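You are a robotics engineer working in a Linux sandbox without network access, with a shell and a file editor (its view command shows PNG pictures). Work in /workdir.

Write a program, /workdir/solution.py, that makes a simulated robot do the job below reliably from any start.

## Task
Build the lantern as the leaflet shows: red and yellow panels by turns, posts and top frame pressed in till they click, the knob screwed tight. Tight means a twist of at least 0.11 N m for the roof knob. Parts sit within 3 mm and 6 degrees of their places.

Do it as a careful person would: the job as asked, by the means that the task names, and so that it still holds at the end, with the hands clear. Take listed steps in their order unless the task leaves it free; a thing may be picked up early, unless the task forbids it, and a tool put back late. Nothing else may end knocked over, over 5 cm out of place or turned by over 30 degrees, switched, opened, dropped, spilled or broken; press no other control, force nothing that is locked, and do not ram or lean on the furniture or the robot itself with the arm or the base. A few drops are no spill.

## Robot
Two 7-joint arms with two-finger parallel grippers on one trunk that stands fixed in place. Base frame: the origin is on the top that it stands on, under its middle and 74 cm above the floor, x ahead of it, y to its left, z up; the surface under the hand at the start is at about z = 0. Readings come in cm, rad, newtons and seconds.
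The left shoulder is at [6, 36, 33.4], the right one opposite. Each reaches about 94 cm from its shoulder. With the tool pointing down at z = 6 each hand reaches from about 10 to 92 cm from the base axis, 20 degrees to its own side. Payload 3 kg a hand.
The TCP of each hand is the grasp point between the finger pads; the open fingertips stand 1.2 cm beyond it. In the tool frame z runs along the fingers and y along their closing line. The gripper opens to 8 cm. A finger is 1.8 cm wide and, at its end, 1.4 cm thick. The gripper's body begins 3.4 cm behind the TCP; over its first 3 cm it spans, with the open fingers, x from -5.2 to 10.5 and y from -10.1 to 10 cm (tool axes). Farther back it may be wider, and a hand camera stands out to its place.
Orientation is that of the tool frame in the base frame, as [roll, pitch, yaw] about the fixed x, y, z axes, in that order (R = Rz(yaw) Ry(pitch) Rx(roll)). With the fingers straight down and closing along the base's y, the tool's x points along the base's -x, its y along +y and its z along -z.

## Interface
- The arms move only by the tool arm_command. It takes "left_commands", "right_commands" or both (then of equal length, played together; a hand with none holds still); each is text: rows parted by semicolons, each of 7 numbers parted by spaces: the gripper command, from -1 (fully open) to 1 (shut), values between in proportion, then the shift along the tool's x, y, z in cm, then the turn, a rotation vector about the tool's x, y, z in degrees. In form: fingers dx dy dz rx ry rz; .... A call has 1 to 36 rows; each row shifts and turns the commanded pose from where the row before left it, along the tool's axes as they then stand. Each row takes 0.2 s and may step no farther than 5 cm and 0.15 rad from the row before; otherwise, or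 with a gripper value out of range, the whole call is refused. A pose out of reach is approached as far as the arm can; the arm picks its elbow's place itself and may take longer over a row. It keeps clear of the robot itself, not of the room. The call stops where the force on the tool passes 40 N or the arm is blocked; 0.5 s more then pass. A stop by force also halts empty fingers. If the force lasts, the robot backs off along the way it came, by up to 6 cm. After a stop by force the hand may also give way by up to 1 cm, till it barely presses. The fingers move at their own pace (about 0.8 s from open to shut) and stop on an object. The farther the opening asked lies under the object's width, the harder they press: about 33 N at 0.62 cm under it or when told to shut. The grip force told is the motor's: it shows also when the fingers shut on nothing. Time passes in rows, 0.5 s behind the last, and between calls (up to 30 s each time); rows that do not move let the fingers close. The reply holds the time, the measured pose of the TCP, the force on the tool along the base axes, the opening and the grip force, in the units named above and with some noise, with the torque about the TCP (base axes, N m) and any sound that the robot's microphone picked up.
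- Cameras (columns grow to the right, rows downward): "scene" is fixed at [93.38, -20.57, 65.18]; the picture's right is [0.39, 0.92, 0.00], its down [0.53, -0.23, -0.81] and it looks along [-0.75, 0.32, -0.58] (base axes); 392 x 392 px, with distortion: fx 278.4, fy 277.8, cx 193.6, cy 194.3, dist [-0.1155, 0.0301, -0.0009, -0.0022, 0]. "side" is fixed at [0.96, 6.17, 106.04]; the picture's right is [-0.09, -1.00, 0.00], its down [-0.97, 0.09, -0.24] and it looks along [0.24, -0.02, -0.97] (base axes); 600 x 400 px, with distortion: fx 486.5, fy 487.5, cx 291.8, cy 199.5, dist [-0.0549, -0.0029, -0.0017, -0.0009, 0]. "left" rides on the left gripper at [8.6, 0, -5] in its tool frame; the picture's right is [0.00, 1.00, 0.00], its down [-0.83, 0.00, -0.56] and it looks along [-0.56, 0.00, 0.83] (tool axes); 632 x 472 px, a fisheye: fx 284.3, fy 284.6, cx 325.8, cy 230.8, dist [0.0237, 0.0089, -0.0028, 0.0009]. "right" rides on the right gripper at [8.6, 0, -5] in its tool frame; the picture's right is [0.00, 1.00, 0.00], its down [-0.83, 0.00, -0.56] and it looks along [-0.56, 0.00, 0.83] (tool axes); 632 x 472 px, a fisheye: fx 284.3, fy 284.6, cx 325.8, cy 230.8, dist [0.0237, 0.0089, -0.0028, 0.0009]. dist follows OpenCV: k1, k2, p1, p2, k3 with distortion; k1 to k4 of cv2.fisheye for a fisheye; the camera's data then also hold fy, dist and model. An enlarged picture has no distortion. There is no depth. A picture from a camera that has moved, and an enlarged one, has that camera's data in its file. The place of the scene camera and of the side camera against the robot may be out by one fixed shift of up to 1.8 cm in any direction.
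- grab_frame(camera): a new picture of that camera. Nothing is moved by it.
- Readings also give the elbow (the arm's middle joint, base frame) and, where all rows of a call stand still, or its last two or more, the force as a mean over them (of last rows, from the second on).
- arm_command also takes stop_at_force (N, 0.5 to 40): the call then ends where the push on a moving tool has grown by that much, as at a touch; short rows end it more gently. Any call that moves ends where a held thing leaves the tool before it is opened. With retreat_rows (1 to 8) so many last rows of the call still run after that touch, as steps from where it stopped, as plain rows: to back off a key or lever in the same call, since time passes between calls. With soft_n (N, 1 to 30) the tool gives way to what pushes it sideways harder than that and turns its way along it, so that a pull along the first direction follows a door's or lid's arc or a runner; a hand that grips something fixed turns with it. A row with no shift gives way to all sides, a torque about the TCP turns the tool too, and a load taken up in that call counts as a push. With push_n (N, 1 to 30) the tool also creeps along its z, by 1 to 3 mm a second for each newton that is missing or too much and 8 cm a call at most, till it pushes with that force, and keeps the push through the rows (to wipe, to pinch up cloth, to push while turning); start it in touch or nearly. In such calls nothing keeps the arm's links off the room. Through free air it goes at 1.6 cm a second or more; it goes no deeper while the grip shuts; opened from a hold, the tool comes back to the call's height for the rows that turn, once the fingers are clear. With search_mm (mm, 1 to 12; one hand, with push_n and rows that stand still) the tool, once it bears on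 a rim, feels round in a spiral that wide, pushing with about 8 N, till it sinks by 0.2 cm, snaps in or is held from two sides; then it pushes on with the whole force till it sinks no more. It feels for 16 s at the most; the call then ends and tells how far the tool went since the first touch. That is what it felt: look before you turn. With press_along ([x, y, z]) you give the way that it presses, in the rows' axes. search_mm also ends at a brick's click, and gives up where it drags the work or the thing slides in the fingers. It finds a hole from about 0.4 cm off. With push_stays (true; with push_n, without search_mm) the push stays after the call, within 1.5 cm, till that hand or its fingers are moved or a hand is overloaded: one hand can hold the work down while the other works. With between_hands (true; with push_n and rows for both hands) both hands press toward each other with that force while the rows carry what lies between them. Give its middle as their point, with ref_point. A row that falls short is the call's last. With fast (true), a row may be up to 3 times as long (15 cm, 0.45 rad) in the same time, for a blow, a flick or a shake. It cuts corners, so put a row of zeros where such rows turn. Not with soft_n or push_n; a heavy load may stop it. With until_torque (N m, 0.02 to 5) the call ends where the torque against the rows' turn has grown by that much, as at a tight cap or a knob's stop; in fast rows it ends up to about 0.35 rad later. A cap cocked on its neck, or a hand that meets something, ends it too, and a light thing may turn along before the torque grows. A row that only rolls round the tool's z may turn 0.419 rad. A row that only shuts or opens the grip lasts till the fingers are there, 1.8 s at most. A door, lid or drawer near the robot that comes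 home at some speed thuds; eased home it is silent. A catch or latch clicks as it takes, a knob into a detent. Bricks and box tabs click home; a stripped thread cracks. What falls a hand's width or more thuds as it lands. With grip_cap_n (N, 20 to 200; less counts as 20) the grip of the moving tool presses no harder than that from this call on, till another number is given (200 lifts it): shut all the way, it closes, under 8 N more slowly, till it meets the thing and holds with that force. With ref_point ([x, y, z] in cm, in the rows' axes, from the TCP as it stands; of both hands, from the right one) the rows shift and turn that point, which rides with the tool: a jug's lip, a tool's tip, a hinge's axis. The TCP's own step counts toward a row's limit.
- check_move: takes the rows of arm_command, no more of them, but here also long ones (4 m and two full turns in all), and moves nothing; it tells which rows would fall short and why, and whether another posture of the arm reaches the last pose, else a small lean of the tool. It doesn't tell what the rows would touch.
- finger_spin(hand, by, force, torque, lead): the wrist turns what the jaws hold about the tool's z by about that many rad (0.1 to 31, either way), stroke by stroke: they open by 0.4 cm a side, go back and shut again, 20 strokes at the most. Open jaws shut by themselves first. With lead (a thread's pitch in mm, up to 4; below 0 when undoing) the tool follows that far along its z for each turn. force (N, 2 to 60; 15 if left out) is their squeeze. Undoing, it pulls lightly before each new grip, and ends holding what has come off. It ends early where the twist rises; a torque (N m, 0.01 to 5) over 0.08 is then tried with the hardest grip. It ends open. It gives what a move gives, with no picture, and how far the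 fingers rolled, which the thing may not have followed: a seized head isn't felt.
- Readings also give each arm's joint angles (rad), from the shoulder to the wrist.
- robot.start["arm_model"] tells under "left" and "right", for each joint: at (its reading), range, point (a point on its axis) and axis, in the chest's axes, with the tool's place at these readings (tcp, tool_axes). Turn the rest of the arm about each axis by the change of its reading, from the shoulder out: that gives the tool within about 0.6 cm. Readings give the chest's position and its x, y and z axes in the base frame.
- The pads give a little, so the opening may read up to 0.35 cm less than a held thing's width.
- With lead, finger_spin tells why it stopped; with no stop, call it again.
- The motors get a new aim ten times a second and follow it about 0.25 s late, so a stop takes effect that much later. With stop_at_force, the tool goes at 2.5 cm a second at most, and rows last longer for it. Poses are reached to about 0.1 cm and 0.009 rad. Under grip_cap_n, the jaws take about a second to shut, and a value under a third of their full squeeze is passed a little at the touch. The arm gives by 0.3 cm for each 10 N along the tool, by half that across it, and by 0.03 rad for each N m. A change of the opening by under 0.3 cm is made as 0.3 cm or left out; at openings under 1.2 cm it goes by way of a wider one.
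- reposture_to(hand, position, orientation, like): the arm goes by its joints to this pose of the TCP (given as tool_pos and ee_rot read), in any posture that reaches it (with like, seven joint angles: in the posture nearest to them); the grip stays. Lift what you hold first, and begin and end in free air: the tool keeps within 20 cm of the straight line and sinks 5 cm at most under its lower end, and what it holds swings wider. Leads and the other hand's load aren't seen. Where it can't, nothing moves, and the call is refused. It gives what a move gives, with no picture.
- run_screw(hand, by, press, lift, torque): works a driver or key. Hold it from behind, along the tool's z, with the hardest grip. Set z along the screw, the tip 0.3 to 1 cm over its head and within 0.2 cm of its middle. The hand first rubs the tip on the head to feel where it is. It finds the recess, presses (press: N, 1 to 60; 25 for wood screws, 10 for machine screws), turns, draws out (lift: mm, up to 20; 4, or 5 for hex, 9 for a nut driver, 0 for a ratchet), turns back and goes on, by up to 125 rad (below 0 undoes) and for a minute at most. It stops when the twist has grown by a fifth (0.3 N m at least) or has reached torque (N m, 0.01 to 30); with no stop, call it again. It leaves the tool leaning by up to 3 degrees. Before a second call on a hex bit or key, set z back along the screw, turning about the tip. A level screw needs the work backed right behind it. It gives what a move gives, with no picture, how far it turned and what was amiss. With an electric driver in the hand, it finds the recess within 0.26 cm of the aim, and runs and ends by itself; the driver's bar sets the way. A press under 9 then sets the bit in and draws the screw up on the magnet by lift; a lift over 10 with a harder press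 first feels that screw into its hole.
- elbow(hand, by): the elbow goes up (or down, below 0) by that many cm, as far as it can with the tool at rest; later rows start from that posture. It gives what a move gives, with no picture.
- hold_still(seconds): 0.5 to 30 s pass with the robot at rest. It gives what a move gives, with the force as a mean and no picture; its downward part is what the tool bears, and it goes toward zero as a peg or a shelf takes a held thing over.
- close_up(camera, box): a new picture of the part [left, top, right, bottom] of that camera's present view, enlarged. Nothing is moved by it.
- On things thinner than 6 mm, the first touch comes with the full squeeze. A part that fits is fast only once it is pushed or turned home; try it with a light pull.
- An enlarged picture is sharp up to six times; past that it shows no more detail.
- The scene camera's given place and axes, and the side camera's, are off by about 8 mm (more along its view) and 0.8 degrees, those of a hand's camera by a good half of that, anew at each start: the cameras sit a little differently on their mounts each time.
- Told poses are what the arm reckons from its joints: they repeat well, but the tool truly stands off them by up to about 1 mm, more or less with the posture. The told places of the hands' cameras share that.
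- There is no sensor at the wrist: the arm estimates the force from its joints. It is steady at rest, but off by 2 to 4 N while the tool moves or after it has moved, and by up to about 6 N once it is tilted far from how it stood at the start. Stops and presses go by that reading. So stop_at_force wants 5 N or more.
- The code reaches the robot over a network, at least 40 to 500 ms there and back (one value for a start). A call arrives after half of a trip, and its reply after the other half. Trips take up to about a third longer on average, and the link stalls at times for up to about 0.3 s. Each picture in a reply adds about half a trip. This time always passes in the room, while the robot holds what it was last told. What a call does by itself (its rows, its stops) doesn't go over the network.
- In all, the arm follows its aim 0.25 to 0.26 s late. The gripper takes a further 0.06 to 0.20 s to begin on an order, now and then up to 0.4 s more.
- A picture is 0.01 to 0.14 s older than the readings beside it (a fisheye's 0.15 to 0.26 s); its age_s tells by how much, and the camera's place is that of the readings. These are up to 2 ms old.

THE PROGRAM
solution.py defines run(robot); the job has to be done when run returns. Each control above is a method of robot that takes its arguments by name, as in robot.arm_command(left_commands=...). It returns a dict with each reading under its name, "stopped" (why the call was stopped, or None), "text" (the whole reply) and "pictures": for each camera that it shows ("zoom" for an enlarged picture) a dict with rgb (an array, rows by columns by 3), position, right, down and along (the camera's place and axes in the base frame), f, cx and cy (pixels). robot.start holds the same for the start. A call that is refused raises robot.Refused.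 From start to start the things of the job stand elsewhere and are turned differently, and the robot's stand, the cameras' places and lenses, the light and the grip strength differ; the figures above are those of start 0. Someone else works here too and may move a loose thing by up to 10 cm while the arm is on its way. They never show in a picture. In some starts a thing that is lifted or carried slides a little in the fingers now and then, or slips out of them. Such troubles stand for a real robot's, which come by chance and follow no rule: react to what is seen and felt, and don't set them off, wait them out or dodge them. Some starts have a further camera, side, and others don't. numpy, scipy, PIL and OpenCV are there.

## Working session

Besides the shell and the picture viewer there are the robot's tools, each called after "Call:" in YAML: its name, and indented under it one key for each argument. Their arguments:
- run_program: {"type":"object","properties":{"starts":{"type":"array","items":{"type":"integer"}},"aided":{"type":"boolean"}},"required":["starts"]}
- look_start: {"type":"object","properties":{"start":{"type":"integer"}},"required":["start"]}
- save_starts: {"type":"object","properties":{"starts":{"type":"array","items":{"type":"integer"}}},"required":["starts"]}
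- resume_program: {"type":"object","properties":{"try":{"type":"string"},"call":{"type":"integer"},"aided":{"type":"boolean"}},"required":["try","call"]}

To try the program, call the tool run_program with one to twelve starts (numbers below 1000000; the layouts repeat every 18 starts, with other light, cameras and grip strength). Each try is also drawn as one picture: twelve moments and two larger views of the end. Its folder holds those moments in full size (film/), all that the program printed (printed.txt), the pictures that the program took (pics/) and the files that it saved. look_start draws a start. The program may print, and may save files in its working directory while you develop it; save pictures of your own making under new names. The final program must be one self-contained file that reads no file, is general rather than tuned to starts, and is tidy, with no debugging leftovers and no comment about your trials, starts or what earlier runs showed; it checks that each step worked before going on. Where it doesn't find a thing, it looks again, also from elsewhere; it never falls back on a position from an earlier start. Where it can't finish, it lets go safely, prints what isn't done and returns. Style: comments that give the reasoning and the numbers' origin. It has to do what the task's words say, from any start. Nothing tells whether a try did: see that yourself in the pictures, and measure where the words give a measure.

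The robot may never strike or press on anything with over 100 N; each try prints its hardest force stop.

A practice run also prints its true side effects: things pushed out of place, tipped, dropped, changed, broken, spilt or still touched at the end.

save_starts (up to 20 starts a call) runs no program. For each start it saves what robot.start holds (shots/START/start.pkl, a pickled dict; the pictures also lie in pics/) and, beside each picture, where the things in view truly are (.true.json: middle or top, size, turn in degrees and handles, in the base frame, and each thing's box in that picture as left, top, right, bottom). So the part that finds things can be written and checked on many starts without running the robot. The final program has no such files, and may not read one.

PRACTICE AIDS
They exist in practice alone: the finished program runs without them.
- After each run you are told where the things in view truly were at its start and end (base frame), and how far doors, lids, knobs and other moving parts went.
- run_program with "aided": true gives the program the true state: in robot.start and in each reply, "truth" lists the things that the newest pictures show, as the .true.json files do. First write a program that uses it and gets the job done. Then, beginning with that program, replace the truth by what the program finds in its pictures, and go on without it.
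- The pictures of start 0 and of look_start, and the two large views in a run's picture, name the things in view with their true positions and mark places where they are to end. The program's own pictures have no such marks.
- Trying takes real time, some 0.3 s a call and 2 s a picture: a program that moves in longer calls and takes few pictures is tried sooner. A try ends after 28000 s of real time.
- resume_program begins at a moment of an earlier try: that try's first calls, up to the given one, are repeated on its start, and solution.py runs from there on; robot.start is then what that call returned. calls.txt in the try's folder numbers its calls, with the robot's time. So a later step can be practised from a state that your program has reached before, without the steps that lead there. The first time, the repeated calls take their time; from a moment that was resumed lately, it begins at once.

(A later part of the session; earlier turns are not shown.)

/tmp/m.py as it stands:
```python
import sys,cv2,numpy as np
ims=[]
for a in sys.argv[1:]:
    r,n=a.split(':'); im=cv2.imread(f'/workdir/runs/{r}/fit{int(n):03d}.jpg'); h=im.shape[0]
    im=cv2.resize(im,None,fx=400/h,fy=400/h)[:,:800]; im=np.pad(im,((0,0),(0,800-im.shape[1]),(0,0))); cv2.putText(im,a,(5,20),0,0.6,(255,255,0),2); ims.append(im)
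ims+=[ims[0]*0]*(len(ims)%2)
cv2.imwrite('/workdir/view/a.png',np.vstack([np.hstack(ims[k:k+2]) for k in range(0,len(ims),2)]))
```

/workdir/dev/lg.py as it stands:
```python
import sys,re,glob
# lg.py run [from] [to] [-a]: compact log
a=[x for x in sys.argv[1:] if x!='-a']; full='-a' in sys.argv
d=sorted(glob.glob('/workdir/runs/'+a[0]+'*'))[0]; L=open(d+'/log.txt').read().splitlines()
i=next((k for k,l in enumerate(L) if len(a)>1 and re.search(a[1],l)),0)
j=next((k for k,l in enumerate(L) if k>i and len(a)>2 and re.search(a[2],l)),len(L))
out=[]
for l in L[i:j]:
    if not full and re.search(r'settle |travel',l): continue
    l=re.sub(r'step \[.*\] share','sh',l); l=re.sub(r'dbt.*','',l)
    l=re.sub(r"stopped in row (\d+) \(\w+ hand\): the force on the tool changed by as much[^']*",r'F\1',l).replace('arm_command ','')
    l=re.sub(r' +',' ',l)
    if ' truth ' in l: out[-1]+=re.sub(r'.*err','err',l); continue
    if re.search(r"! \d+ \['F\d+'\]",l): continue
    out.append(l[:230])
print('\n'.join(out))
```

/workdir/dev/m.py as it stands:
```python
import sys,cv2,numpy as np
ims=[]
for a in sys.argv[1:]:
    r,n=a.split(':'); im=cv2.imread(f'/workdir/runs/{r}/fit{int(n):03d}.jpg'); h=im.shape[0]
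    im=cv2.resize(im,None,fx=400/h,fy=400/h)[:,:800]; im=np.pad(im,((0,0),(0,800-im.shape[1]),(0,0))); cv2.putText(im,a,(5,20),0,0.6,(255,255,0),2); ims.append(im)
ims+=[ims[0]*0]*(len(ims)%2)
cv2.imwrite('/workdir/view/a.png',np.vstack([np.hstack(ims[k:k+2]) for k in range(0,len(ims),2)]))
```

```bash
cd /workdir; python3 dev/lg.py 056_start193 780 868 | cut -c1-220; sed -n '575,610p' runs/056_start193/calls.txt | cut -c1-200; cat runs/056_start193/printed.txt | head; ls runs/056_start193/film
```

```text
 27 found tray (40.18 20.64 0.00 T0.0 y-0.4) 0.58
 27 found tray (37.87 -30.76 0.00 T0.0 y-0.0) 0.559
 27 found leaflet (72.08 -7.00 0.00 T0.0 y0.0) 0.588
 27 found roof (41.80 -27.36 0.60 T0.0 y2.0) 0.718
 27 found lantern (39.16 -6.47 -0.00 T0.0 y30.6) 0.778
 28 found top frame (43.32 18.87 0.60 T0.0 y0.6) 0.745
 32 fit#1 base (39.24 -6.62 -0.22 T0.1 y30.5) sh 0.99 n208 
 37 fit#2 base (38.87 -6.05 -0.27 T0.1 y30.5) sh 1.00 n212 
 41 fit#3 base (39.03 -6.27 -0.18 T0.3 y30.6) sh 0.91 n185 
 46 fit#4 base (39.44 -5.75 -0.24 T0.1 y30.5) sh 0.99 n201 
 47 mount right [-0.546 -0.049 -0.255 -0.004 0.005 -0.003 0.173 0.286 0.004] 0.967 [0.031 0.02 0.022 0.001 0.001 0.003 0.009 0.009 0.003]
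 57 fit#5 base (39.08 -6.44 -1.11 T0.1 y30.6) sh 0.99 n212 
 63 fit#6 base (39.83 -6.50 -1.08 T0.1 y30.6) sh 1.00 n212 
 67 fit#7 base (39.71 -6.40 -0.96 T0.2 y30.6) sh 0.91 n186 
 71 fit#8 base (39.87 -5.82 -1.07 T0.1 y30.6) sh 0.98 n200 
 71 mount left [-0.403 0.287 -1.108 -0. 0.003 -0.002 0.16 0.057 -0.001] 0.972 [0.033 0.021 0.024 0.001 0.001 0.003 0.009 0.009 0.003]
 72 found tray (40.08 20.87 0.00 T0.0 y-0.3) 0.796
 72 found tray (37.87 -30.51 0.00 T0.0 y-0.6) 0.676
 72 found leaflet (72.40 -8.32 -0.00 T0.0 y0.4) 0.628
 72 found roof (41.38 -27.87 0.60 T0.0 y19.2) 0.737
 73 found lantern (39.38 -6.03 0.00 T0.0 y31.4) 0.921
 73 found top frame (43.53 18.97 0.60 T0.0 y-0.2) 0.919
 73 found candle holder (18.15 17.68 0.00 T0.0 y2.2) 0.825
 77 found knob (16.08 -21.54 1.28 t90.0 h-2 y178) 0.592
 77 found candle (19.86 -1.29 0.00 T0.0 y11.8) 0.907
 77 ===== candle holder (18.15 17.68 0.00 T0.0 y2.2) 99.4 call 68
 78 twisted [ 0.148 0.236 0.792 2.32 -0.267 0.672 1.136]
 83 UNTWIST left (42.00 -6.21 39.99 t0.3 h12 y-54) [ 0.698 -0.017 0.164 1.913 0.007 1.248 -0.089]
 83 FIRST 1.3 0 left (21.46 12.03 12.84 t20.0 h-60 y-60)
 88 seek candle holder (18.31 17.54 0.00 T0.0 y-11.4) 0.909
 95 FIRST 2.6 0 right (19.57 17.71 15.46 t15.0 h-0 y180)
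 103 seek candle holder (17.99 17.77 0.00 T0.0 y12.0) 0.952
 106 fit#9 candle holder framed (18.22 17.76 2.94 t7.8 h155 y-44) sh 0.61 n104 
 106 fit#10 candle holder framed (18.18 17.74 0.01 T2.0 y-44.5) sh 0.89 n169 
 106 identify candle holder (18.18 17.74 0.01 T2.0 y-44.5) 0.889 0.687 #10
 119 twisted [ 0.37 0.365 0.759 1.855 -0.016 1.14 -2.025]
 121 UNTWIST right (42.01 17.73 40.03 t0.1 h6 y64) [ 0.953 0.279 0.031 1.522 -0.007 1.342 -0.131]
 122 WAY 3.3 right (18.27 17.74 2.60 t2.0 h5 y-179) -> (39.49 -6.12 3.80 t0.0 h46 y-134) True 4.5
 127 fit#11 candle holder (18.03 17.71 -0.03 T2.0 y-44.5) sh 0.95 n100 
 131 gripped candle holder 4.44 [ 0.054 -0. -0. ]
 138 fit#12 candle holder framed (39.51 -6.10 4.70 T0.9 y0.6) sh 0.73 n85 
 139 FIRST 8.0 0 left (39.47 12.34 15.16 t65.0 h90 y90)
 148 fit#13 candle holder framed (39.53 -6.07 4.71 T1.3 y0.6) sh 0.75 n158 
 149 fit#14 candle holder framed (39.55 -6.06 4.72 T1.8 y0.9) sh 0.75 n158 
 149 fit#15 candle holder framed (39.54 -6.06 4.72 T1.8 y0.9) sh 0.75 n158 
 150 fit#16 lantern (39.36 -6.15 0.02 T0.0 y30.9) sh 0.95 n144 
 153 touch -0.047 [0. 0.] [ 0.025 -0.054] [ 0.2 -0.6 2.8]
 157 fit#17 candle holder (39.44 -6.16 1.27 T0.3 y0.9) sh 0.76 n56 
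 157 ===== candle (19.86 -1.29 0.00 T0.0 y11.8) 188.5 call 124
 158 FIRST 0.3 0 right (20.47 -0.15 18.61 t0.0 h-120 y60)
 163 seek candle (15.07 1.62 1.80 t90.0 h167 y-13) 0.909
 167 twisted [ 0.202 -0.286 0.735 2.503 0.253 0.874 -0.295]
 169 UNTWIST right (42.02 -0.16 40.02 t0.3 h-36 y54) [ 0.749 -0.161 0.03 2.075 0.01 1.227 -0.169]
 169 FIRST 0.3 0 right (21.60 1.22 18.41 t15.0 h60 y-120)
 174 seek candle (19.68 -1.01 0.00 T0.0 y-6.3) 0.952
 175 fit#18 candle framed (19.92 -1.08 -0.06 T0.4 y0.0) sh 0.89 n135 
 176 identify candle (19.92 -1.08 -0.06 T0.4 y0.0) 0.888 0.964 #18
 182 WAY 1.4 right (19.90 -1.11 3.99 t4.6 h60 y-120) -> (39.36 -6.15 5.57 t5.0 h-180 y1) True 3.6
 184 fit#19 candle (19.92 -1.06 -0.06 T0.4 y0.0) sh 0.03 n2 
 184 SETBACK the candle isn't where it was
 184 ===== candle (19.92 -1.08 -0.06 T0.4 y0.0) 222.1 call 149
 186 FIRST 0.2 0 right (20.52 0.04 18.56 t0.0 h-120 y60)
 191 seek candle (20.81 -1.49 1.80 t90.0 h113 y-67) 0.909
 194 FIRST 0.3 0 right (23.50 -4.51 18.41 t15.0 h60 y-120)
 199 seek candle (21.76 -7.39 0.00 T0.0 y-15.7) 0.952
 201 fit#20 candle framed (21.86 -7.02 -0.06 T0.3 y0.0) sh 0.93 n142 
 201 identify candle (21.86 -7.02 -0.06 T0.3 y0.0) 0.928 0.964 #20
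 207 WAY 1.9 left (21.85 -7.03 3.99 t0.3 h-163 y-165) -> (39.36 -6.15 5.57 t0.0 h63 y1) True 3.6
 214 fit#21 candle (22.05 -6.93 -0.07 T0.1 y0.0) sh 0.88 n66 
 218 gripped candle 3.51 [ 0.032 -0. 0.021]
 225 fit#22 candle framed (39.59 -6.21 7.07 T1.0 y165.5) sh 0.86 n69 
 226 fit#23 lantern (39.48 -6.12 0.01 T0.0 y30.8) sh 0.95 n169 
 232 touch -0.064 [0. 0.] [ 0.102 -0.039] [ 0.6 -1.1 1. ]
 235 fit#24 candle (39.45 -6.15 1.43 T0.2 y165.8) sh 1.00 n40 
 235 ===== post (48.25 -41.37 0.60 T0.0 y89.4) 297.4 call 197
 241 WAY 0.4 right (48.25 -41.37 10.00 t0.0 h134 y-46) -> (34.25 -3.18 10.61 t0.0 h87 y-44) True 1.2
 245 fit#25 post (48.40 -41.54 0.61 T0.1 y89.4) sh 0.96 n105 
 250 gripped post 1.15 [-0.038 0. -0.009]
 256 fit#26 post framed (34.16 -3.28 5.51 T0.2 y90.7) sh 0.88 n82 
 257 fit#27 lantern (39.35 -6.15 0.04 T0.1 y30.8) sh 0.90 n170 
 263 touch 0.142 [0. 0.] [ 0.011 -0.021] [1. 0.1 5.5]
 264 ! 226 ['heard: snap', 'F1']
 264 pressed -0.008 [0.021 0.009] [1.3 0.6 2.2] 1
 266 ===== post (44.05 -41.32 0.60 T0.0 y89.4) 340.1 call 230
 268 twisted [-0.504 -0.361 1.428 2.585 0.578 0.695 1.215]
 271 UNTWIST right (42.05 -3.25 40.02 t0.1 h88 y50) [ 0.71 -0.223 0.026 2.142 0.003 1.225 -0.131]
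 271 WAY 0.5 right (44.05 -41.32 10.00 t0.0 h-1 y179) -> (39.42 -12.13 10.65 t0.1 h126 y61) True 1.2
 277 fit#28 post (44.24 -41.56 0.61 T0.2 y89.4) sh 0.85 n94 
 281 gripped post 1.15 [-0.048 0. -0.056]
 288 fit#29 post framed (39.38 -12.28 5.52 T0.4 y-29.2) sh 0.94 n88 
 289 fit#30 lantern (39.31 -6.20 0.06 T0.0 y30.8) sh 0.90 n259 
 294 ! 252 ['heard: snap', 'F1']
 294 touch -0.049 [0. 0.] [0.027 0.023] [-1.2 0.9 -0.8]
 297 ===== post (39.85 -41.28 0.60 T0.0 y89.4) 376.1 call 255
 300 twisted [ 2.358 0.944 -1.679 2.592 1.134 1.091 -1.223]
 304 UNTWIST right (42.04 -12.17 40.01 t0.3 h-54 y36) [ 0.579 -0.394 0.003 2.306 0.005 1.232 -0.042]
 304 WAY 1.0 right (39.85 -41.28 10.00 t10.0 h-16 y164) -> (44.54 -9.13 10.66 t10.0 h-149 y31) True 1.2
 310 fit#31 post (40.02 -41.57 0.60 T0.0 y89.4) sh 0.94 n103 
 315 gripped post 1.15 [0.051 0. 0.071]
 324 fit#32 post framed (44.41 -9.32 5.41 T1.3 y-44.0) sh 0.91 n86 
 326 fit#33 lantern (39.31 -6.25 0.02 T0.1 y30.7) sh 0.87 n340 
 332 touch 0.067 [0. 0.] [0.022 0.054] [ 0.7 -1.1 -0.1]
 333 ! 281 ['heard: snap', 'F1']
 334 pressed -0.063 [0.072 0.034] [1.4 0.6 1.4] 3
 336 ===== post (35.65 -41.23 0.60 T0.0 y89.4) 420.8 call 285
 338 WAY 1.5 right (35.65 -41.23 10.00 t20.0 h-16 y164) -> (34.14 -9.31 10.61 t19.9 h-29 y151) True 1.2
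 344 fit#34 post (35.75 -41.55 0.59 T0.1 y89.4) sh 0.86 n96 
 348 gripped post 1.15 [ 0.011 -0. 0.037]
 354 fit#35 post framed (34.27 -9.32 5.57 T0.7 y75.8) sh 0.84 n67 
 356 fit#36 lantern (39.31 -6.21 0.02 T0.1 y30.5) sh 0.84 n409 
 363 ! 306 ['heard: snap', 'F1']
 363 touch 0.042 [0. 0.] [ 0.037 -0.028] [0.5 0.9 0.2]
 365 ===== post (31.45 -41.19 0.60 T0.0 y89.4) 452.0 call 309
 367 twisted [ 2.564 0.365 -1.89 2.613 0.827 0.995 -2.585]
 375 UNTWIST right (42.01 -9.19 40.00 t0.3 h50 y43) [ 0.639 -0.339 0.002 2.255 0. 1.232 -0.117]
 375 WAY 2.4 right (31.45 -41.19 10.00 t30.0 h-16 y-16) -> (39.25 -0.22 10.63 t30.0 h106 y106) True 1.2
 380 fit#37 post (31.38 -41.50 0.61 T0.7 y89.4) sh 0.85 n79 
 383 gripped post 1.15 [ 0.014 -0. 0.045]
 392 fit#38 post framed (39.09 -0.16 5.48 T1.0 y-149.5) sh 0.86 n86 
 393 fit#39 lantern (39.36 -6.37 0.02 T0.0 y30.7) sh 0.88 n523 
 401 touch 0.98 [0. 0.] [0.014 0.05 ] [0.7 0.4 2.5]
 403 pressed 0.93 [0.054 0.09 ] [0.4 0.4 2.4] 4
 407 fit#40 post framed (39.27 -0.46 5.42 T0.4 y-149.1) sh 0.87 n87 
 408 FIRST 10.3 0 left (51.45 20.78 26.47 t65.0 h60 y60)
 420 fit#41 post framed (39.26 -0.43 5.33 T0.5 y-149.2) sh 0.82 n121 
 420 fit#42 post framed (39.26 -0.43 5.20 T0.9 y-149.1) sh 0.82 n124 
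 420 fit#43 post framed (39.25 -0.43 5.13 T1.0 y-149.2) sh 0.81 n124 
 422 fit#44 lantern (39.34 -6.38 0.04 T0.0 y30.7) sh 0.87 n536 
 426 touch -0.011 [0. 0.] [-0.002 0.019] [ 1.2 -0.6 2.9]
 428 ! 354 ['heard: snap', 'F1']
 429 pressed -0.131 [0.018 0.029] [0.7 2.7 1. ] 5
 432 ===== post (27.25 -41.14 0.60 T0.0 y89.4) 515.5 call 358
 448 way? 3.4 left (27.25 -41.14 10.00 t15.0 h59 y-121) -> (44.50 -3.31 10.64 t15.0 h121 y-59) False left hand would fall short: row 9, 10, 11, 12, 13 (row 9: the arm would meet the other arm; short by 2.1 cm and 0.0 rad
 449 WAY 3.4 right (27.25 -41.14 10.00 t35.0 h-16 y-16) -> (44.50 -3.31 10.64 t35.0 h16 y16) True 1.2
 454 fit#45 post (27.19 -41.49 0.61 T0.4 y89.4) sh 0.72 n67 
 460 gripped post 1.15 [-0.056 -0. -0.024]
 469 fit#46 post framed (44.51 -3.40 5.24 T0.3 y120.5) sh 0.84 n74 
 471 fit#47 lantern (39.22 -6.35 0.02 T0.1 y30.5) sh 0.84 n584 
 477 touch 0.018 [0. 0.] [-0.005 0.02 ] [-2. -0.6 4.6]
 479 ! 390 ['heard: snap', 'F1']
 480 pressed -0.132 [0.095 0. ] [ 0.1 -0.6 3.9] 6
 483 ===== red panel (46.43 30.59 0.60 T0.0 y89.7) 557.1 call 394
 489 WAY 2.2 left (46.43 30.59 9.50 t0.0 h-90 y90) -> (34.02 -6.39 10.12 t0.1 h158 y-89) True 0.3
 496 fit#48 red panel (46.42 30.43 0.59 T1.4 y90.2) sh 1.00 n50 
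 503 gripped red panel 0.26 [ 0.012 0. -0.051]
 515 fit#49 red panel framed (30.15 -5.77 16.20 T2.2 y-90.6) sh 0.89 n41 
 518 fit#50 lantern (39.59 -6.24 0.02 T0.1 y30.2) sh 0.85 n548 
 523 touch 12.113 [0. 0.] [ 0.042 -0.055] [-0.6 -1.4 2.3]
 527 fit#51 red panel framed (30.37 -6.23 16.18 T0.1 y-89.5) sh 0.89 n41 
 530 FIRST 5.7 0 right (42.23 -26.71 35.80 t65.0 h-60 y-60)
 545 fit#52 red panel framed (30.38 -6.26 16.11 T0.2 y-89.6) sh 0.41 n46 
 545 fit#53 red panel framed (30.38 -6.56 15.44 T0.3 y-89.2) sh 0.86 n95 
 545 fit#54 red panel framed (30.40 -6.61 15.38 T0.7 y-89.1) sh 0.85 n94 
 548 fit#55 lantern (39.60 -6.22 -0.00 T0.1 y30.3) sh 0.81 n669 
 568 touch 0.199 [0. 0.] [-0.008 0.01 ] [-0.5 -0.8 2.2]
 577 fit#56 red panel (34.37 -6.34 1.18 T1.3 y-89.2) sh 0.98 n59 
 577 ===== red panel (33.83 30.65 0.60 T0.0 y89.7) 625.8 call 444
 589 way? 3.2 right (33.83 30.65 9.50 t0.0 h-90 y90) -> (42.23 -10.70 10.09 t0.1 h6 y30) False right hand would fall short: row 8, 9, 10, 11 (row 8: the arm would meet the other arm; short by 2.7 cm and 0.0 rad; another 
 596 way? 3.3 right (33.83 30.65 9.50 t0.0 h90 y-90) -> (42.23 -10.70 10.09 t0.1 h6 y30) False right hand would fall short: row 12, 13 (row 12: the arm would meet the other arm; short by 3.0 cm and 0.0 rad; another postu
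 603 way? 4.2 right (33.83 30.65 10.20 t0.0 h-90 y90) -> (42.24 -10.70 10.79 t0.1 h6 y30) False right hand would fall short: row 8, 9, 10, 11 (row 8: the arm would meet the other arm; short by 2.7 cm and 0.0 rad; another
 611 way? 4.3 right (33.83 30.65 10.20 t0.0 h90 y-90) -> (42.24 -10.70 10.79 t0.1 h6 y30) False right hand would fall short: row 12, 13 (row 12: the arm would meet the other arm; short by 3.0 cm and 0.0 rad; another post
 612 WAY 4.6 left (33.83 30.65 9.50 t0.0 h-90 y90) -> (42.18 -1.70 10.09 t0.1 h6 y150) True 0.3
 617 fit#57 red panel (33.79 30.48 0.60 T1.4 y90.2) sh 1.00 n50 
 622 gripped red panel 0.26 [-0.011 -0. -0.041]
 647 fit#58 red panel framed (44.18 1.70 16.35 T0.6 y151.0) sh 0.98 n45 
 650 fit#59 lantern (39.57 -6.22 0.01 T0.1 y30.4) sh 0.85 n349 
 669 touch -0.027 [0. 0.] [ 0.055 -0.03 ] [ 0.3 -1.5 1.1]
 681 fit#60 red panel (42.19 -1.75 1.19 T4.6 y150.4) sh 1.00 n60 
 681 ===== red panel (29.63 30.67 0.60 T0.0 y89.7) 684.7 call 498
 690 way? 1.8 right (29.63 30.67 9.50 t0.0 h-90 y90) -> (42.19 -10.71 10.11 t0.1 h-123 y30) True right hand would fall short: row 12, 13 (row 12: the arm would meet the other arm; short by 5.8 cm and 0.0 rad; another pos
 692 way? 1.8 right (29.63 30.67 9.50 t0.0 h-90 y90) -> (42.19 -10.71 10.11 t0.1 h-123 y-150) True right hand would fall short: row 12, 13 (row 12: the arm would meet the other arm; short by 5.8 cm and 0.0 rad; another p
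 694 way? 3.8 right (29.63 30.67 10.20 t0.0 h-90 y90) -> (42.19 -10.71 10.81 t0.1 h-123 y30) True right hand would fall short: row 12, 13 (row 12: the arm would meet the other arm; short by 5.8 cm and 0.0 rad; another po
 697 way? 3.8 right (29.63 30.67 10.20 t0.0 h-90 y90) -> (42.19 -10.71 10.81 t0.1 h-123 y-150) True right hand would fall short: row 12, 13 (row 12: the arm would meet the other arm; short by 5.8 cm and 0.0 rad; another 
 699 way? 5.3 right (29.63 30.67 9.50 t10.0 h-90 y90) -> (42.19 -10.71 10.11 t10.0 h30 y-150) True right hand would fall short: row 12 (row 12: the arm would meet the other arm; short by 3.5 cm and 0.0 rad; another postu
 700 way? 5.4 right (29.63 30.67 9.50 t10.0 h-90 y90) -> (42.19 -10.71 10.11 t10.0 h-150 y30) True right hand would fall short: row 12 (row 12: the arm would meet the other arm; short by 3.5 cm and 0.0 rad; another postu
 702 way? 6.1 right (29.63 30.67 10.20 t10.0 h-90 y90) -> (42.19 -10.71 10.81 t10.0 h30 y-150) True right hand would fall short: row 12 (row 12: the arm would meet the other arm; short by 3.5 cm and 0.0 rad; another post
 708 way? 6.1 right (29.63 30.67 9.50 t10.0 h90 y90) -> (42.19 -10.71 10.11 t10.0 h30 y30) False right hand would fall short: row 10 (row 10: the arm would meet the other arm; short by 3.0 cm and 0.0 rad; no clear postur
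 709 WAY 6.1 right (29.63 30.67 9.50 t10.0 h-90 y-90) -> (42.19 -10.71 10.11 t10.0 h30 y30) True 0.3
 723 fit#61 red panel (29.48 30.52 0.60 T1.5 y89.8) sh 1.00 n50 
 730 gripped red panel 0.26 [-0.04 -0. 0.004]
 731 REPOSTURE right hand would fall short: row 1 (row 1: the arm would meet the other arm; short by 4.9 cm and 0.0 rad; another posture of the arm reaches the last pose)
 732 LOOSE right (29.29 30.56 9.52 t10.0 h-98 y-90) (38.29 30.56 17.42 t10.0 h-98 y-90)
 745 UNTWIST right (42.05 17.95 40.01 t9.9 h-97 y-90) [ 0.176 0.276 0.883 1.693 -0.157 1.115 -3.637]
 760 fit#62 red panel framed (44.03 -14.24 16.12 T0.6 y-149.3) sh 0.85 n39 
 762 fit#63 lantern (39.40 -6.34 0.02 T0.0 y30.3) sh 0.81 n329 
 782 touch -0.025 [0. 0.] [0.056 0.057] [-1.9 -0.5 2.2]
 792 fit#64 red panel (41.97 -10.84 1.18 T0.3 y-149.5) sh 1.00 n60 
 792 ===== yellow panel (50.63 30.57 0.60 T0.0 y89.7) 765.3 call 563
 796 WAY 0.7 left (50.63 30.57 9.50 t0.0 h90 y-90) -> (36.77 -1.85 10.12 t0.0 h-175 y-150) True 0.3
 803 fit#65 yellow panel (50.59 30.53 0.60 T1.6 y90.1) sh 1.00 n50 
 809 gripped yellow panel 0.26 [ 0.02 -0. 0.004]
 818 fit#66 yellow panel framed (34.86 1.62 16.24 T0.1 y29.9) sh 1.00 n46 
 820 fit#67 lantern (39.60 -6.20 -0.03 T0.0 y30.3) sh 0.67 n264 
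 833 touch -0.006 [0. 0.] [0.021 0.027] [ 0.6 -1.1 1.2]
 843 fit#68 yellow panel (37.01 -1.71 1.15 T0.2 y30.7) sh 1.00 n60 
 843 ===== yellow panel (42.23 30.61 0.60 T0.0 y89.7) 809.5 call 592
 843 twisted [ 0.143 -0.051 0.731 2.599 0.07 0.579 -1.787]
 847 UNTWIST left (42.02 2.50 39.96 t0.1 h-11 y-50) [ 0.717 -0.209 0.03 2.128 0.007 1.225 -0.126]
< truncated lines 199-698 >
...55 12.11 t0.5 h26 y154) sh 0.14 n17 
1498 fit#464 yellow panel framed (36.30 -13.56 0.01 T0.3 y152.1) sh 0.12 n14 
1498 fit#465 yellow panel framed (36.39 -13.56 12.12 t0.5 h24 y154) sh 0.17 n20 
1499 fit#466 yellow panel framed (37.19 -12.99 11.85 t9.4 h25 y-42) sh 0.30 n44 
1499 fit#467 yellow panel framed (34.94 -14.16 -0.19 T12.7 y-40.6) sh 0.27 n32 
1500 fit#468 yellow panel framed (33.24 -15.45 2.57 t90.0 h-145 y5) sh 0.27 n36 
1500 fit#469 yellow panel framed (43.17 -8.39 2.58 t90.0 h35 y-28) sh 0.29 n34 
1500 fit#470 yellow panel framed (33.63 -15.18 2.58 t89.9 h-144 y-29) sh 0.25 n31 
1501 fit#471 yellow panel framed (43.17 -8.38 2.57 t90.0 h35 y-40) sh 0.30 n35 
1501 fit#472 yellow panel framed (33.38 -14.82 2.55 t90.0 h-154 y-131) sh 0.17 n21 
1501 fit#473 yellow panel framed (44.40 -9.67 2.55 t90.1 h26 y-37) sh 0.21 n24 
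1502 fit#474 yellow panel framed (43.16 -8.38 2.57 t90.1 h35 y-52) sh 0.29 n34 
1502 fit#475 yellow panel framed (33.24 -15.46 2.58 t89.9 h-144 y-31) sh 0.27 n36 
1502 fit#476 yellow panel framed (43.17 -8.38 2.57 t90.1 h35 y-45) sh 0.31 n36 
1502 fit#477 yellow panel framed (33.24 -15.45 2.58 t89.9 h-145 y-39) sh 0.27 n36 
1503 fit#478 yellow panel framed (43.82 -10.54 2.56 t90.0 h22 y-41) sh 0.12 n15 
1503 fit#479 yellow panel framed (32.93 -14.73 2.55 t90.0 h-159 y-163) sh 0.13 n18 
1503 fit#480 yellow panel framed (33.74 -14.46 2.56 t90.0 h-158 y39) sh 0.16 n20 
1503 fit#481 yellow panel framed (45.09 -10.12 2.56 t90.0 h21 y-28) sh 0.15 n18 
1504 fit#482 yellow panel framed (35.97 -17.50 4.59 t90.1 h-89 y91) sh 0.26 n33 
1504 fit#483 yellow panel framed (34.06 -5.30 4.62 t89.8 h102 y102) sh 0.17 n18 
1504 fit#484 yellow panel framed (34.76 -5.32 4.60 t90.0 h97 y-83) sh 0.26 n24 
1504 fit#485 yellow panel framed (35.97 -17.51 4.58 t90.1 h-89 y-89) sh 0.26 n33 
1505 fit#486 yellow panel framed (33.73 -16.20 2.58 t89.9 h-124 y-37) sh 0.22 n26 
1505 fit#487 yellow panel framed (40.53 -6.09 2.56 t90.1 h57 y-34) sh 0.18 n17 
1505 fit#488 yellow panel framed (40.40 -6.21 2.55 t90.0 h56 y43) sh 0.20 n19 
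1505 fit#489 yellow panel framed (33.63 -16.28 2.56 t90.0 h-125 y-60) sh 0.16 n19 
1506 fit#490 yellow panel framed (36.17 -17.45 4.59 t90.1 h-85 y95) sh 0.27 n30 
1506 fit#491 yellow panel framed (33.93 -5.50 4.61 t89.9 h101 y101) sh 0.19 n19 
1506 fit#492 yellow panel framed (35.15 -5.28 4.63 t89.9 h95 y-85) sh 0.28 n26 
1507 fit#493 yellow panel framed (36.16 -17.45 4.59 t90.1 h-85 y-85) sh 0.25 n29 
1507 fit#494 yellow panel framed (37.78 -5.36 4.61 t90.0 h81 y-99) sh 0.17 n20 
1507 fit#495 yellow panel framed (35.86 -17.42 4.60 t90.1 h-99 y-99) sh 0.20 n27 
1507 fit#496 yellow panel framed (35.85 -17.42 4.61 t90.1 h-99 y81) sh 0.22 n29 
1507 fit#497 yellow panel framed (37.79 -5.37 4.62 t90.0 h81 y81) sh 0.18 n21 
1508 fit#498 yellow panel framed (43.54 -12.21 2.55 t90.1 h9 y-62) sh 0.11 n15 
1508 fit#499 yellow panel framed (31.61 -14.33 2.57 t89.9 h-168 y-93) sh 0.11 n15 
1508 fit#500 yellow panel framed (37.76 -14.69 0.00 T0.1 y-2.7) sh 0.26 n38 
1508 fit#501 yellow panel framed (36.57 -14.11 12.11 t0.2 h84 y1) sh 0.23 n33 
1508 fit#502 yellow panel framed (37.24 -13.40 0.01 T0.7 y83.4) sh 0.23 n31 
1508 fit#503 yellow panel framed (37.36 -13.47 12.12 t0.7 h-36 y84) sh 0.23 n34 
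1509 fit#504 yellow panel framed (38.62 -15.79 2.58 t90.0 h-55 y65) sh 0.21 n24 
1509 fit#505 yellow panel framed (31.62 -5.84 2.57 t90.0 h124 y91) sh 0.31 n26 
1509 fit#506 yellow panel framed (37.26 -13.41 0.01 T0.8 y82.2) sh 0.26 n35 
1509 fit#507 yellow panel framed (37.34 -13.50 12.11 t0.6 h-39 y83) sh 0.27 n40 
1509 fit#508 yellow panel framed (37.25 -13.40 0.01 T0.7 y83.1) sh 0.25 n34 
1510 fit#509 yellow panel framed (37.34 -13.53 12.10 t0.6 h-54 y82) sh 0.22 n32 
1510 identify yellow panel (32.99 -14.49 1.81 T45.7 y135.1) 0.372 0.413 #509
1514 FIRST 2.7 0 right (37.04 -14.47 24.74 t0.0 h150 y-30)
1521 seek yellow panel (33.50 -14.28 2.55 t90.0 h-164 y61) 0.394
1521 blot (35.92 -15.09 2.50 T0.0 y-20.2) 0.929
1529 fit#510 yellow panel framed (33.40 -14.77 2.56 t89.9 h-157 y-37) sh 0.15 n29 
1529 fit#511 yellow panel framed (44.57 -9.98 2.54 t90.1 h24 y-33) sh 0.21 n36 
1529 fit#512 yellow panel framed (33.42 -14.90 2.55 t90.0 h-156 y45) sh 0.17 n33 
1530 fit#513 yellow panel framed (44.22 -9.90 2.59 t89.9 h24 y99) sh 0.14 n26 
1530 fit#514 yellow panel framed (44.58 -10.06 2.55 t90.1 h23 y-44) sh 0.17 n30 
1530 fit#515 yellow panel framed (33.38 -14.82 2.59 t89.8 h-157 y-64) sh 0.16 n31 
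1530 fit#516 yellow panel framed (36.31 -13.56 0.01 T0.3 y152.4) sh 0.21 n35 
1530 fit#517 yellow panel framed (36.49 -13.54 12.09 t0.4 h-28 y155) sh 0.24 n40 
1531 fit#518 yellow panel framed (33.87 -14.42 2.56 t90.0 h-163 y-67) sh 0.15 n28 
1531 fit#519 yellow panel framed (45.53 -10.94 2.56 t90.0 h17 y-110) sh 0.19 n32 
1531 fit#520 yellow panel framed (44.63 -10.05 2.55 t90.1 h23 y-79) sh 0.17 n30 
1531 fit#521 yellow panel framed (33.41 -14.78 2.57 t89.9 h-157 y-40) sh 0.15 n29 
1532 fit#522 yellow panel framed (33.26 -15.44 2.57 t90.1 h-145 y66) sh 0.29 n58 
1532 fit#523 yellow panel framed (43.18 -8.39 2.58 t90.0 h35 y3) sh 0.29 n51 
1532 fit#524 yellow panel framed (34.55 -14.16 -0.24 T14.5 y148.0) sh 0.24 n40 
1532 fit#525 yellow panel framed (39.00 -14.47 10.84 t23.0 h-4 y147) sh 0.17 n33 
1532 fit#526 yellow panel framed (43.18 -8.37 2.58 t90.1 h35 y-30) sh 0.29 n51 
1532 fit#527 yellow panel framed (33.27 -15.44 2.57 t90.0 h-144 y38) sh 0.28 n54 
1533 fit#528 yellow panel framed (37.39 -14.45 10.05 t0.6 h108 y31) sh 0.28 n61 
1533 fit#529 yellow panel framed (37.87 -14.34 -2.12 T4.3 y28.7) sh 0.33 n68 
1533 fit#530 yellow panel framed (44.07 -9.04 4.58 t89.8 h36 y-144) sh 0.23 n34 
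1533 fit#531 yellow panel framed (33.99 -16.06 4.63 t89.9 h-144 y-144) sh 0.23 n37 
1533 fit#532 yellow panel framed (38.33 -15.71 -0.49 T30.2 y33.2) sh 0.24 n51 
1534 fit#533 yellow panel framed (34.86 -11.72 10.58 t24.7 h131 y33) sh 0.31 n68 
1534 fit#534 yellow panel framed (36.61 -14.86 -0.01 T0.8 y155.9) sh 0.20 n34 
1534 fit#535 yellow panel framed (36.39 -13.85 12.11 t0.1 h-82 y170) sh 0.22 n47 
1534 fit#536 yellow panel framed (38.50 -15.88 2.58 t89.9 h-55 y19) sh 0.24 n43 
1535 fit#537 yellow panel framed (32.02 -5.58 2.53 t90.2 h124 y25) sh 0.24 n35 
1535 fit#538 yellow panel framed (36.01 -17.33 4.60 t90.0 h-98 y82) sh 0.22 n45 
1535 fit#539 yellow panel framed (37.84 -5.24 4.59 t90.0 h81 y81) sh 0.19 n33 
1536 fit#540 yellow panel framed (33.97 -16.17 4.61 t90.0 h-144 y36) sh 0.21 n35 
1536 fit#541 yellow panel framed (43.93 -8.96 4.60 t90.0 h36 y36) sh 0.24 n32 
1536 fit#542 yellow panel framed (33.75 -16.31 2.58 t89.9 h-124 y-15) sh 0.16 n29 
1536 fit#543 yellow panel framed (40.44 -6.22 2.55 t90.0 h56 y23) sh 0.19 n27 
1536 fit#544 yellow panel framed (32.05 -5.57 2.53 t90.2 h123 y23) sh 0.25 n37 
1537 fit#545 yellow panel framed (38.90 -15.60 2.58 t89.8 h-56 y23) sh 0.24 n42 
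1537 fit#546 yellow panel framed (35.68 -16.30 4.59 t90.1 h-126 y54) sh 0.19 n32 
1537 fit#547 yellow panel framed (42.65 -7.20 4.60 t90.0 h49 y49) sh 0.19 n25 
1537 fit#548 yellow panel framed (37.99 -16.91 2.54 t90.0 h-76 y69) sh 0.20 n37 
1537 fit#549 yellow panel framed (34.85 -5.07 2.56 t90.1 h105 y-28) sh 0.23 n35 
1537 fit#550 yellow panel framed (40.29 -5.71 4.61 t90.0 h64 y-116) sh 0.18 n24 
1537 fit#551 yellow panel framed (34.79 -16.33 4.65 t89.7 h-121 y-121) sh 0.16 n25 
1538 fit#552 yellow panel framed (35.69 -16.94 4.60 t90.0 h-123 y57) sh 0.16 n31 
1538 fit#553 yellow panel framed (44.05 -8.70 4.63 t89.9 h36 y36) sh 0.25 n33 
1538 fit#554 yellow panel framed (44.04 -8.73 4.62 t89.9 h36 y-144) sh 0.23 n31 
1538 fit#555 yellow panel framed (34.16 -15.93 4.62 t90.1 h-144 y-144) sh 0.22 n36 
1538 fit#556 yellow panel framed (35.75 -13.83 0.01 T0.3 y140.2) sh 0.16 n36 
1538 fit#557 yellow panel framed (35.59 -13.98 12.10 t0.3 h-24 y132) sh 0.17 n37 
1539 fit#558 yellow panel framed (39.82 -5.76 4.60 t89.9 h71 y-109) sh 0.17 n26 
1539 fit#559 yellow panel framed (35.88 -17.22 4.59 t90.1 h-109 y-109) sh 0.15 n28 
1539 fit#560 yellow panel framed (36.11 -17.26 4.59 t90.0 h-98 y82) sh 0.22 n42 
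1539 fit#561 yellow panel framed (37.74 -5.26 4.59 t90.1 h82 y82) sh 0.17 n31 
1539 fit#562 yellow panel framed (37.56 -13.62 9.84 t13.8 h29 y-175) sh 0.23 n44 
1539 fit#563 yellow panel framed (35.57 -15.10 -1.54 T13.3 y-169.8) sh 0.19 n42 
1540 fit#564 yellow panel framed (36.39 -17.39 4.56 t90.2 h-75 y105) sh 0.20 n40 
1540 fit#565 yellow panel framed (34.20 -5.66 4.60 t90.0 h99 y99) sh 0.18 n30 
1540 fit#566 yellow panel framed (36.60 -13.43 0.01 T0.1 y-20.2) sh 0.25 n48 
1540 fit#567 yellow panel framed (35.93 -14.36 12.11 t0.5 h-66 y-9) sh 0.18 n39 
1540 fit#568 yellow panel framed (34.13 -16.74 2.56 t90.1 h-106 y178) sh 0.15 n26 
1540 fit#569 yellow panel framed (38.00 -4.67 2.57 t90.1 h72 y-31) sh 0.15 n20 
1540 identify yellow panel (37.87 -14.34 -2.12 T4.3 y28.7) 0.325 0.181 #569
1545 FIRST 4.7 0 right (37.50 -8.93 22.66 t15.0 h90 y-90)
1550 seek yellow panel (38.00 -4.85 4.60 t90.0 h77 y-103) 0.356
1550 blot (35.90 -15.00 2.50 T0.0 y-31.5) 0.546
1558 fit#570 yellow panel framed (34.23 -16.07 6.41 t53.3 h-139 y-118) sh 0.25 n60 
1558 fit#571 yellow panel framed (41.73 -9.62 -0.77 T54.9 y-91.9) sh 0.27 n53 
1559 fit#572 yellow panel framed (36.40 -11.42 11.11 t15.9 h77 y127) sh 0.17 n49 
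1559 fit#573 yellow panel framed (35.40 -15.16 -0.74 T24.7 y129.3) sh 0.26 n55 
1559 fit#574 yellow panel framed (42.28 -11.85 9.02 t53.4 h20 y-13) sh 0.21 n50 
1560 fit#575 yellow panel framed (34.07 -16.00 1.40 T48.0 y-36.2) sh 0.22 n51 
1561 fit#576 yellow panel framed (33.40 -14.90 2.57 t89.9 h-155 y-33) sh 0.14 n33 
1561 fit#577 yellow panel framed (44.42 -9.16 2.56 t90.0 h28 y1) sh 0.17 n38 
1561 fit#578 yellow panel framed (41.89 -9.80 1.07 T64.8 y-84.6) sh 0.23 n56 
1562 fit#579 yellow panel framed (33.13 -16.78 6.04 t65.9 h-142 y-126) sh 0.20 n52 
1562 fit#580 yellow panel framed (33.85 -14.44 2.58 t89.9 h-162 y-69) sh 0.15 n36 
1563 fit#581 yellow panel framed (44.91 -9.76 2.58 t90.0 h23 y-177) sh 0.18 n41 
1563 fit#582 yellow panel framed (33.86 -14.41 2.57 t89.9 h-163 y-76) sh 0.17 n41 
1563 fit#583 yellow panel framed (45.06 -10.16 2.59 t90.0 h21 y3) sh 0.18 n41 
1563 fit#584 yellow panel framed (33.45 -15.30 2.61 t89.9 h-145 y-7) sh 0.25 n60 
1564 fit#585 yellow panel framed (43.18 -8.38 2.59 t90.0 h35 y-11) sh 0.29 n67 
1564 fit#586 yellow panel framed (36.00 -17.32 4.63 t89.9 h-98 y82) sh 0.17 n46 
1565 fit#587 yellow panel framed (38.00 -5.12 4.60 t90.0 h78 y78) sh 0.15 n37 
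1565 fit#588 yellow panel framed (36.03 -17.32 4.59 t90.0 h-98 y82) sh 0.18 n50 
1566 fit#589 yellow panel framed (37.69 -5.25 4.61 t90.0 h82 y82) sh 0.16 n42 
1566 fit#590 yellow panel framed (43.26 -8.31 2.60 t90.0 h36 y30) sh 0.28 n66 
1566 fit#591 yellow panel framed (33.34 -15.39 2.59 t90.0 h-145 y45) sh 0.28 n70 
1567 fit#592 yellow panel framed (37.68 -5.24 4.60 t89.9 h82 y-98) sh 0.16 n42 
1567 fit#593 yellow panel framed (36.03 -17.32 4.59 t90.0 h-98 y-98) sh 0.16 n45 
1568 fit#594 yellow panel framed (44.20 -9.26 2.50 t90.1 h27 y-92) sh 0.17 n39 
1568 fit#595 yellow panel framed (33.39 -14.89 2.54 t90.0 h-153 y135) sh 0.13 n30 
1569 fit#596 yellow panel framed (35.27 -5.35 4.62 t89.9 h94 y-86) sh 0.18 n37 
1569 fit#597 yellow panel framed (35.84 -17.60 4.55 t90.1 h-90 y-90) sh 0.14 n31 
1570 fit#598 yellow panel framed (44.49 -9.87 2.57 t90.0 h25 y-4) sh 0.17 n40 
1570 fit#599 yellow panel framed (33.42 -14.90 2.56 t89.9 h-156 y-23) sh 0.16 n38 
1571 fit#600 yellow panel framed (36.18 -17.44 4.59 t90.1 h-85 y95) sh 0.13 n31 
1571 fit#601 yellow panel framed (34.68 -5.28 4.61 t90.0 h98 y98) sh 0.19 n38 
1571 fit#602 yellow panel framed (33.27 -15.44 2.60 t90.0 h-144 y42) sh 0.28 n69 
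1572 fit#603 yellow panel framed (43.26 -8.31 2.60 t90.0 h36 y55) sh 0.28 n66 
1572 fit#604 yellow panel framed (43.43 -11.79 2.52 t90.0 h15 y-50) sh 0.14 n32 
1572 fit#605 yellow panel framed (31.70 -14.75 2.61 t89.8 h-167 y-98) sh 0.09 n23 
1572 fit#606 yellow panel framed (35.21 -16.53 4.60 t90.0 h-110 y70) sh 0.15 n36 
1573 fit#607 yellow panel framed (38.86 -5.36 4.61 t89.9 h77 y77) sh 0.14 n30 
1573 fit#608 yellow panel framed (32.05 -5.56 2.54 t90.3 h124 y27) sh 0.23 n45 
1573 fit#609 yellow panel framed (38.85 -15.64 2.62 t89.6 h-55 y39) sh 0.25 n57 
1573 fit#610 yellow panel framed (34.97 -16.77 2.55 t90.1 h-102 y-172) sh 0.12 n26 
1573 fit#611 yellow panel framed (37.61 -4.81 2.57 t90.1 h78 y19) sh 0.13 n23 
1574 fit#612 yellow panel framed (40.52 -6.25 2.56 t90.1 h56 y-7) sh 0.15 n28 
1574 fit#613 yellow panel framed (33.65 -16.29 2.56 t90.0 h-122 y-39) sh 0.14 n31 
1574 fit#614 yellow panel framed (38.77 -15.70 2.60 t89.8 h-56 y27) sh 0.22 n53 
1574 fit#615 yellow panel framed (32.04 -5.58 2.52 t90.3 h123 y23) sh 0.23 n46 
1575 fit#616 yellow panel framed (38.00 -16.71 2.56 t89.9 h-75 y41) sh 0.19 n46 
1575 fit#617 yellow panel framed (34.76 -4.92 2.58 t90.1 h105 y4) sh 0.17 n33 
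1575 fit#618 yellow panel framed (37.83 -16.46 2.59 t90.0 h-76 y59) sh 0.16 n39 
1575 fit#619 yellow panel framed (34.98 -4.63 2.58 t90.0 h104 y16) sh 0.17 n32 
1575 identify yellow panel (33.34 -15.39 2.59 t90.0 h-145 y45) 0.285 0.315 #619
1575 twisted [-0.534 -0.522 1.3 2.492 0.358 1.014 2.033]
1584 UNTWIST right (42.00 -8.95 39.96 t0.2 h-49 y41) [ 0.618 -0.339 0.023 2.255 0.01 1.225 -0.077]
1638 seek yellow panel (38.45 -16.46 2.55 t90.0 h-59 y166) 0.274
1639 blot (35.97 -15.12 2.50 T0.0 y1.5) 0.44
1706 seek yellow panel (38.45 -16.46 2.55 t90.0 h-59 y166) 0.26
1708 blot (35.99 -15.13 2.50 T0.0 y-6.1) 0.398
1782 seek yellow panel (38.43 -16.45 2.55 t90.0 h-58 y167) 0.236
1784 blot (38.53 -13.73 2.50 T0.0 y-4.6) 0.377
575 785.8 s arm_command
576 786.8 s arm_command
577 786.9 s check_move
578 790.1 s arm_command
579 791.2 s hold_still
580 791.3 s close_up
581 791.6 s close_up
582 792.9 s arm_command
583 793.9 s arm_command
584 799.7 s arm_command
585 801.3 s arm_command
586 802.6 s arm_command
587 804.2 s hold_still
588 806.0 s arm_command
589 806.9 s arm_command
590 808.4 s arm_command
591 809.5 s hold_still
592 809.6 s close_up
593 810.2 s check_move
594 812.3 s arm_command
595 815.5 s reposture_to
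596 815.6 s check_move
597 815.8 s check_move
598 815.9 s check_move
599 819.3 s arm_command
600 820.4 s hold_still
601 820.5 s close_up
602 820.8 s check_move
603 824.5 s arm_command
604 825.5 s arm_command
605 827.9 s arm_command
606 828.9 s arm_command
607 829.1 s check_move
608 834.2 s arm_command
609 834.5 s check_move
610 834.6 s check_move
Trying again: the candle isn't where it was.
Trying again: the yellow panel slipped out.
Trying again: the hand met something on its way to the yellow panel.
Stopped: the yellow panel can't be found. Not put in: yellow panel, yellow panel, top frame, roof, knob.
00_0s.png
01_37s.png
02_88s.png
03_131s.png
04_225s.png
05_333s.png
06_512s.png
07_704s.png
08_871s.png
09_1031s.png
10_1287s.png
11_1498s.png
```

```bash
cd /workdir; awk '$1>=843 && $1<=867' runs/056_start193/log.txt | cut -c1-200 | head -30; python3 dev/m.py 056_start193:67 056_start193:68 056_start193:69
```

```text
 843   fit#68 yellow panel  (37.01 -1.71 1.15 T0.2 y30.7) step [ 0.03 -0.01 -0.02] [-0.2 -0.   0.4] share 1.00 n60 dbt [0.05 0.03 0.08]
 843 ===== yellow panel (42.23 30.61 0.60 T0.0 y89.7) 809.5 call 592
 843 twisted [ 0.143 -0.051  0.731  2.599  0.07   0.579 -1.787]
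 847 UNTWIST left (42.02 2.50 39.96 t0.1 h-11 y-50) [ 0.717 -0.209  0.03   2.128  0.007  1.225 -0.126]
 848 WAY 2.7 left (42.23 30.61 9.50 t0.0 h90 y-90) -> (37.03 -10.72 10.07 t0.0 h-94 y150) True 0.3
 850 travel left (47.23 30.58 16.50 t0.0 h90 y-90) [-0.002 -0.067  0.01  -0.003 -0.001 -0.001] None via z40
 852   fit#69 yellow panel  (42.22 30.49 0.60 T1.4 y89.8) step [-0.12  0.01  0.  ] [-1.4  0.   0.1] share 1.00 n50 dbt [0.08 0.06 0.05]
 854     settle [-0.02   0.023 -0.021  0.007  0.003  0.001]
 855     settle [-0.03   0.043 -0.021 -0.002 -0.002 -0.   ]
 858     settle [ 0.064  0.012  0.059 -0.002 -0.002 -0.   ]
 859 gripped yellow panel 0.26 [ 0.013  0.    -0.057]
 867    ! 608 arm_command ['stopped in row 24 (left hand): the held thing left the tool; the commanded pose is now the measured one']
 867 travel left (35.04 -14.19 25.01 t0.0 h-94 y150) [-0.014 -0.078 -0.057 -0.004  0.    -0.003] stopped in row 24 (left hand): the held thing left the tool; the commanded pose is now the measured one
 867 SETBACK the yellow panel slipped out
 867 ===== yellow panel (29.56 -14.10 0.15 t90.0 h-180 y45) 834.2 call 608
 867 FIRST 0.6 0 left (37.07 -5.43 25.79 t15.0 h90 y-90)
```

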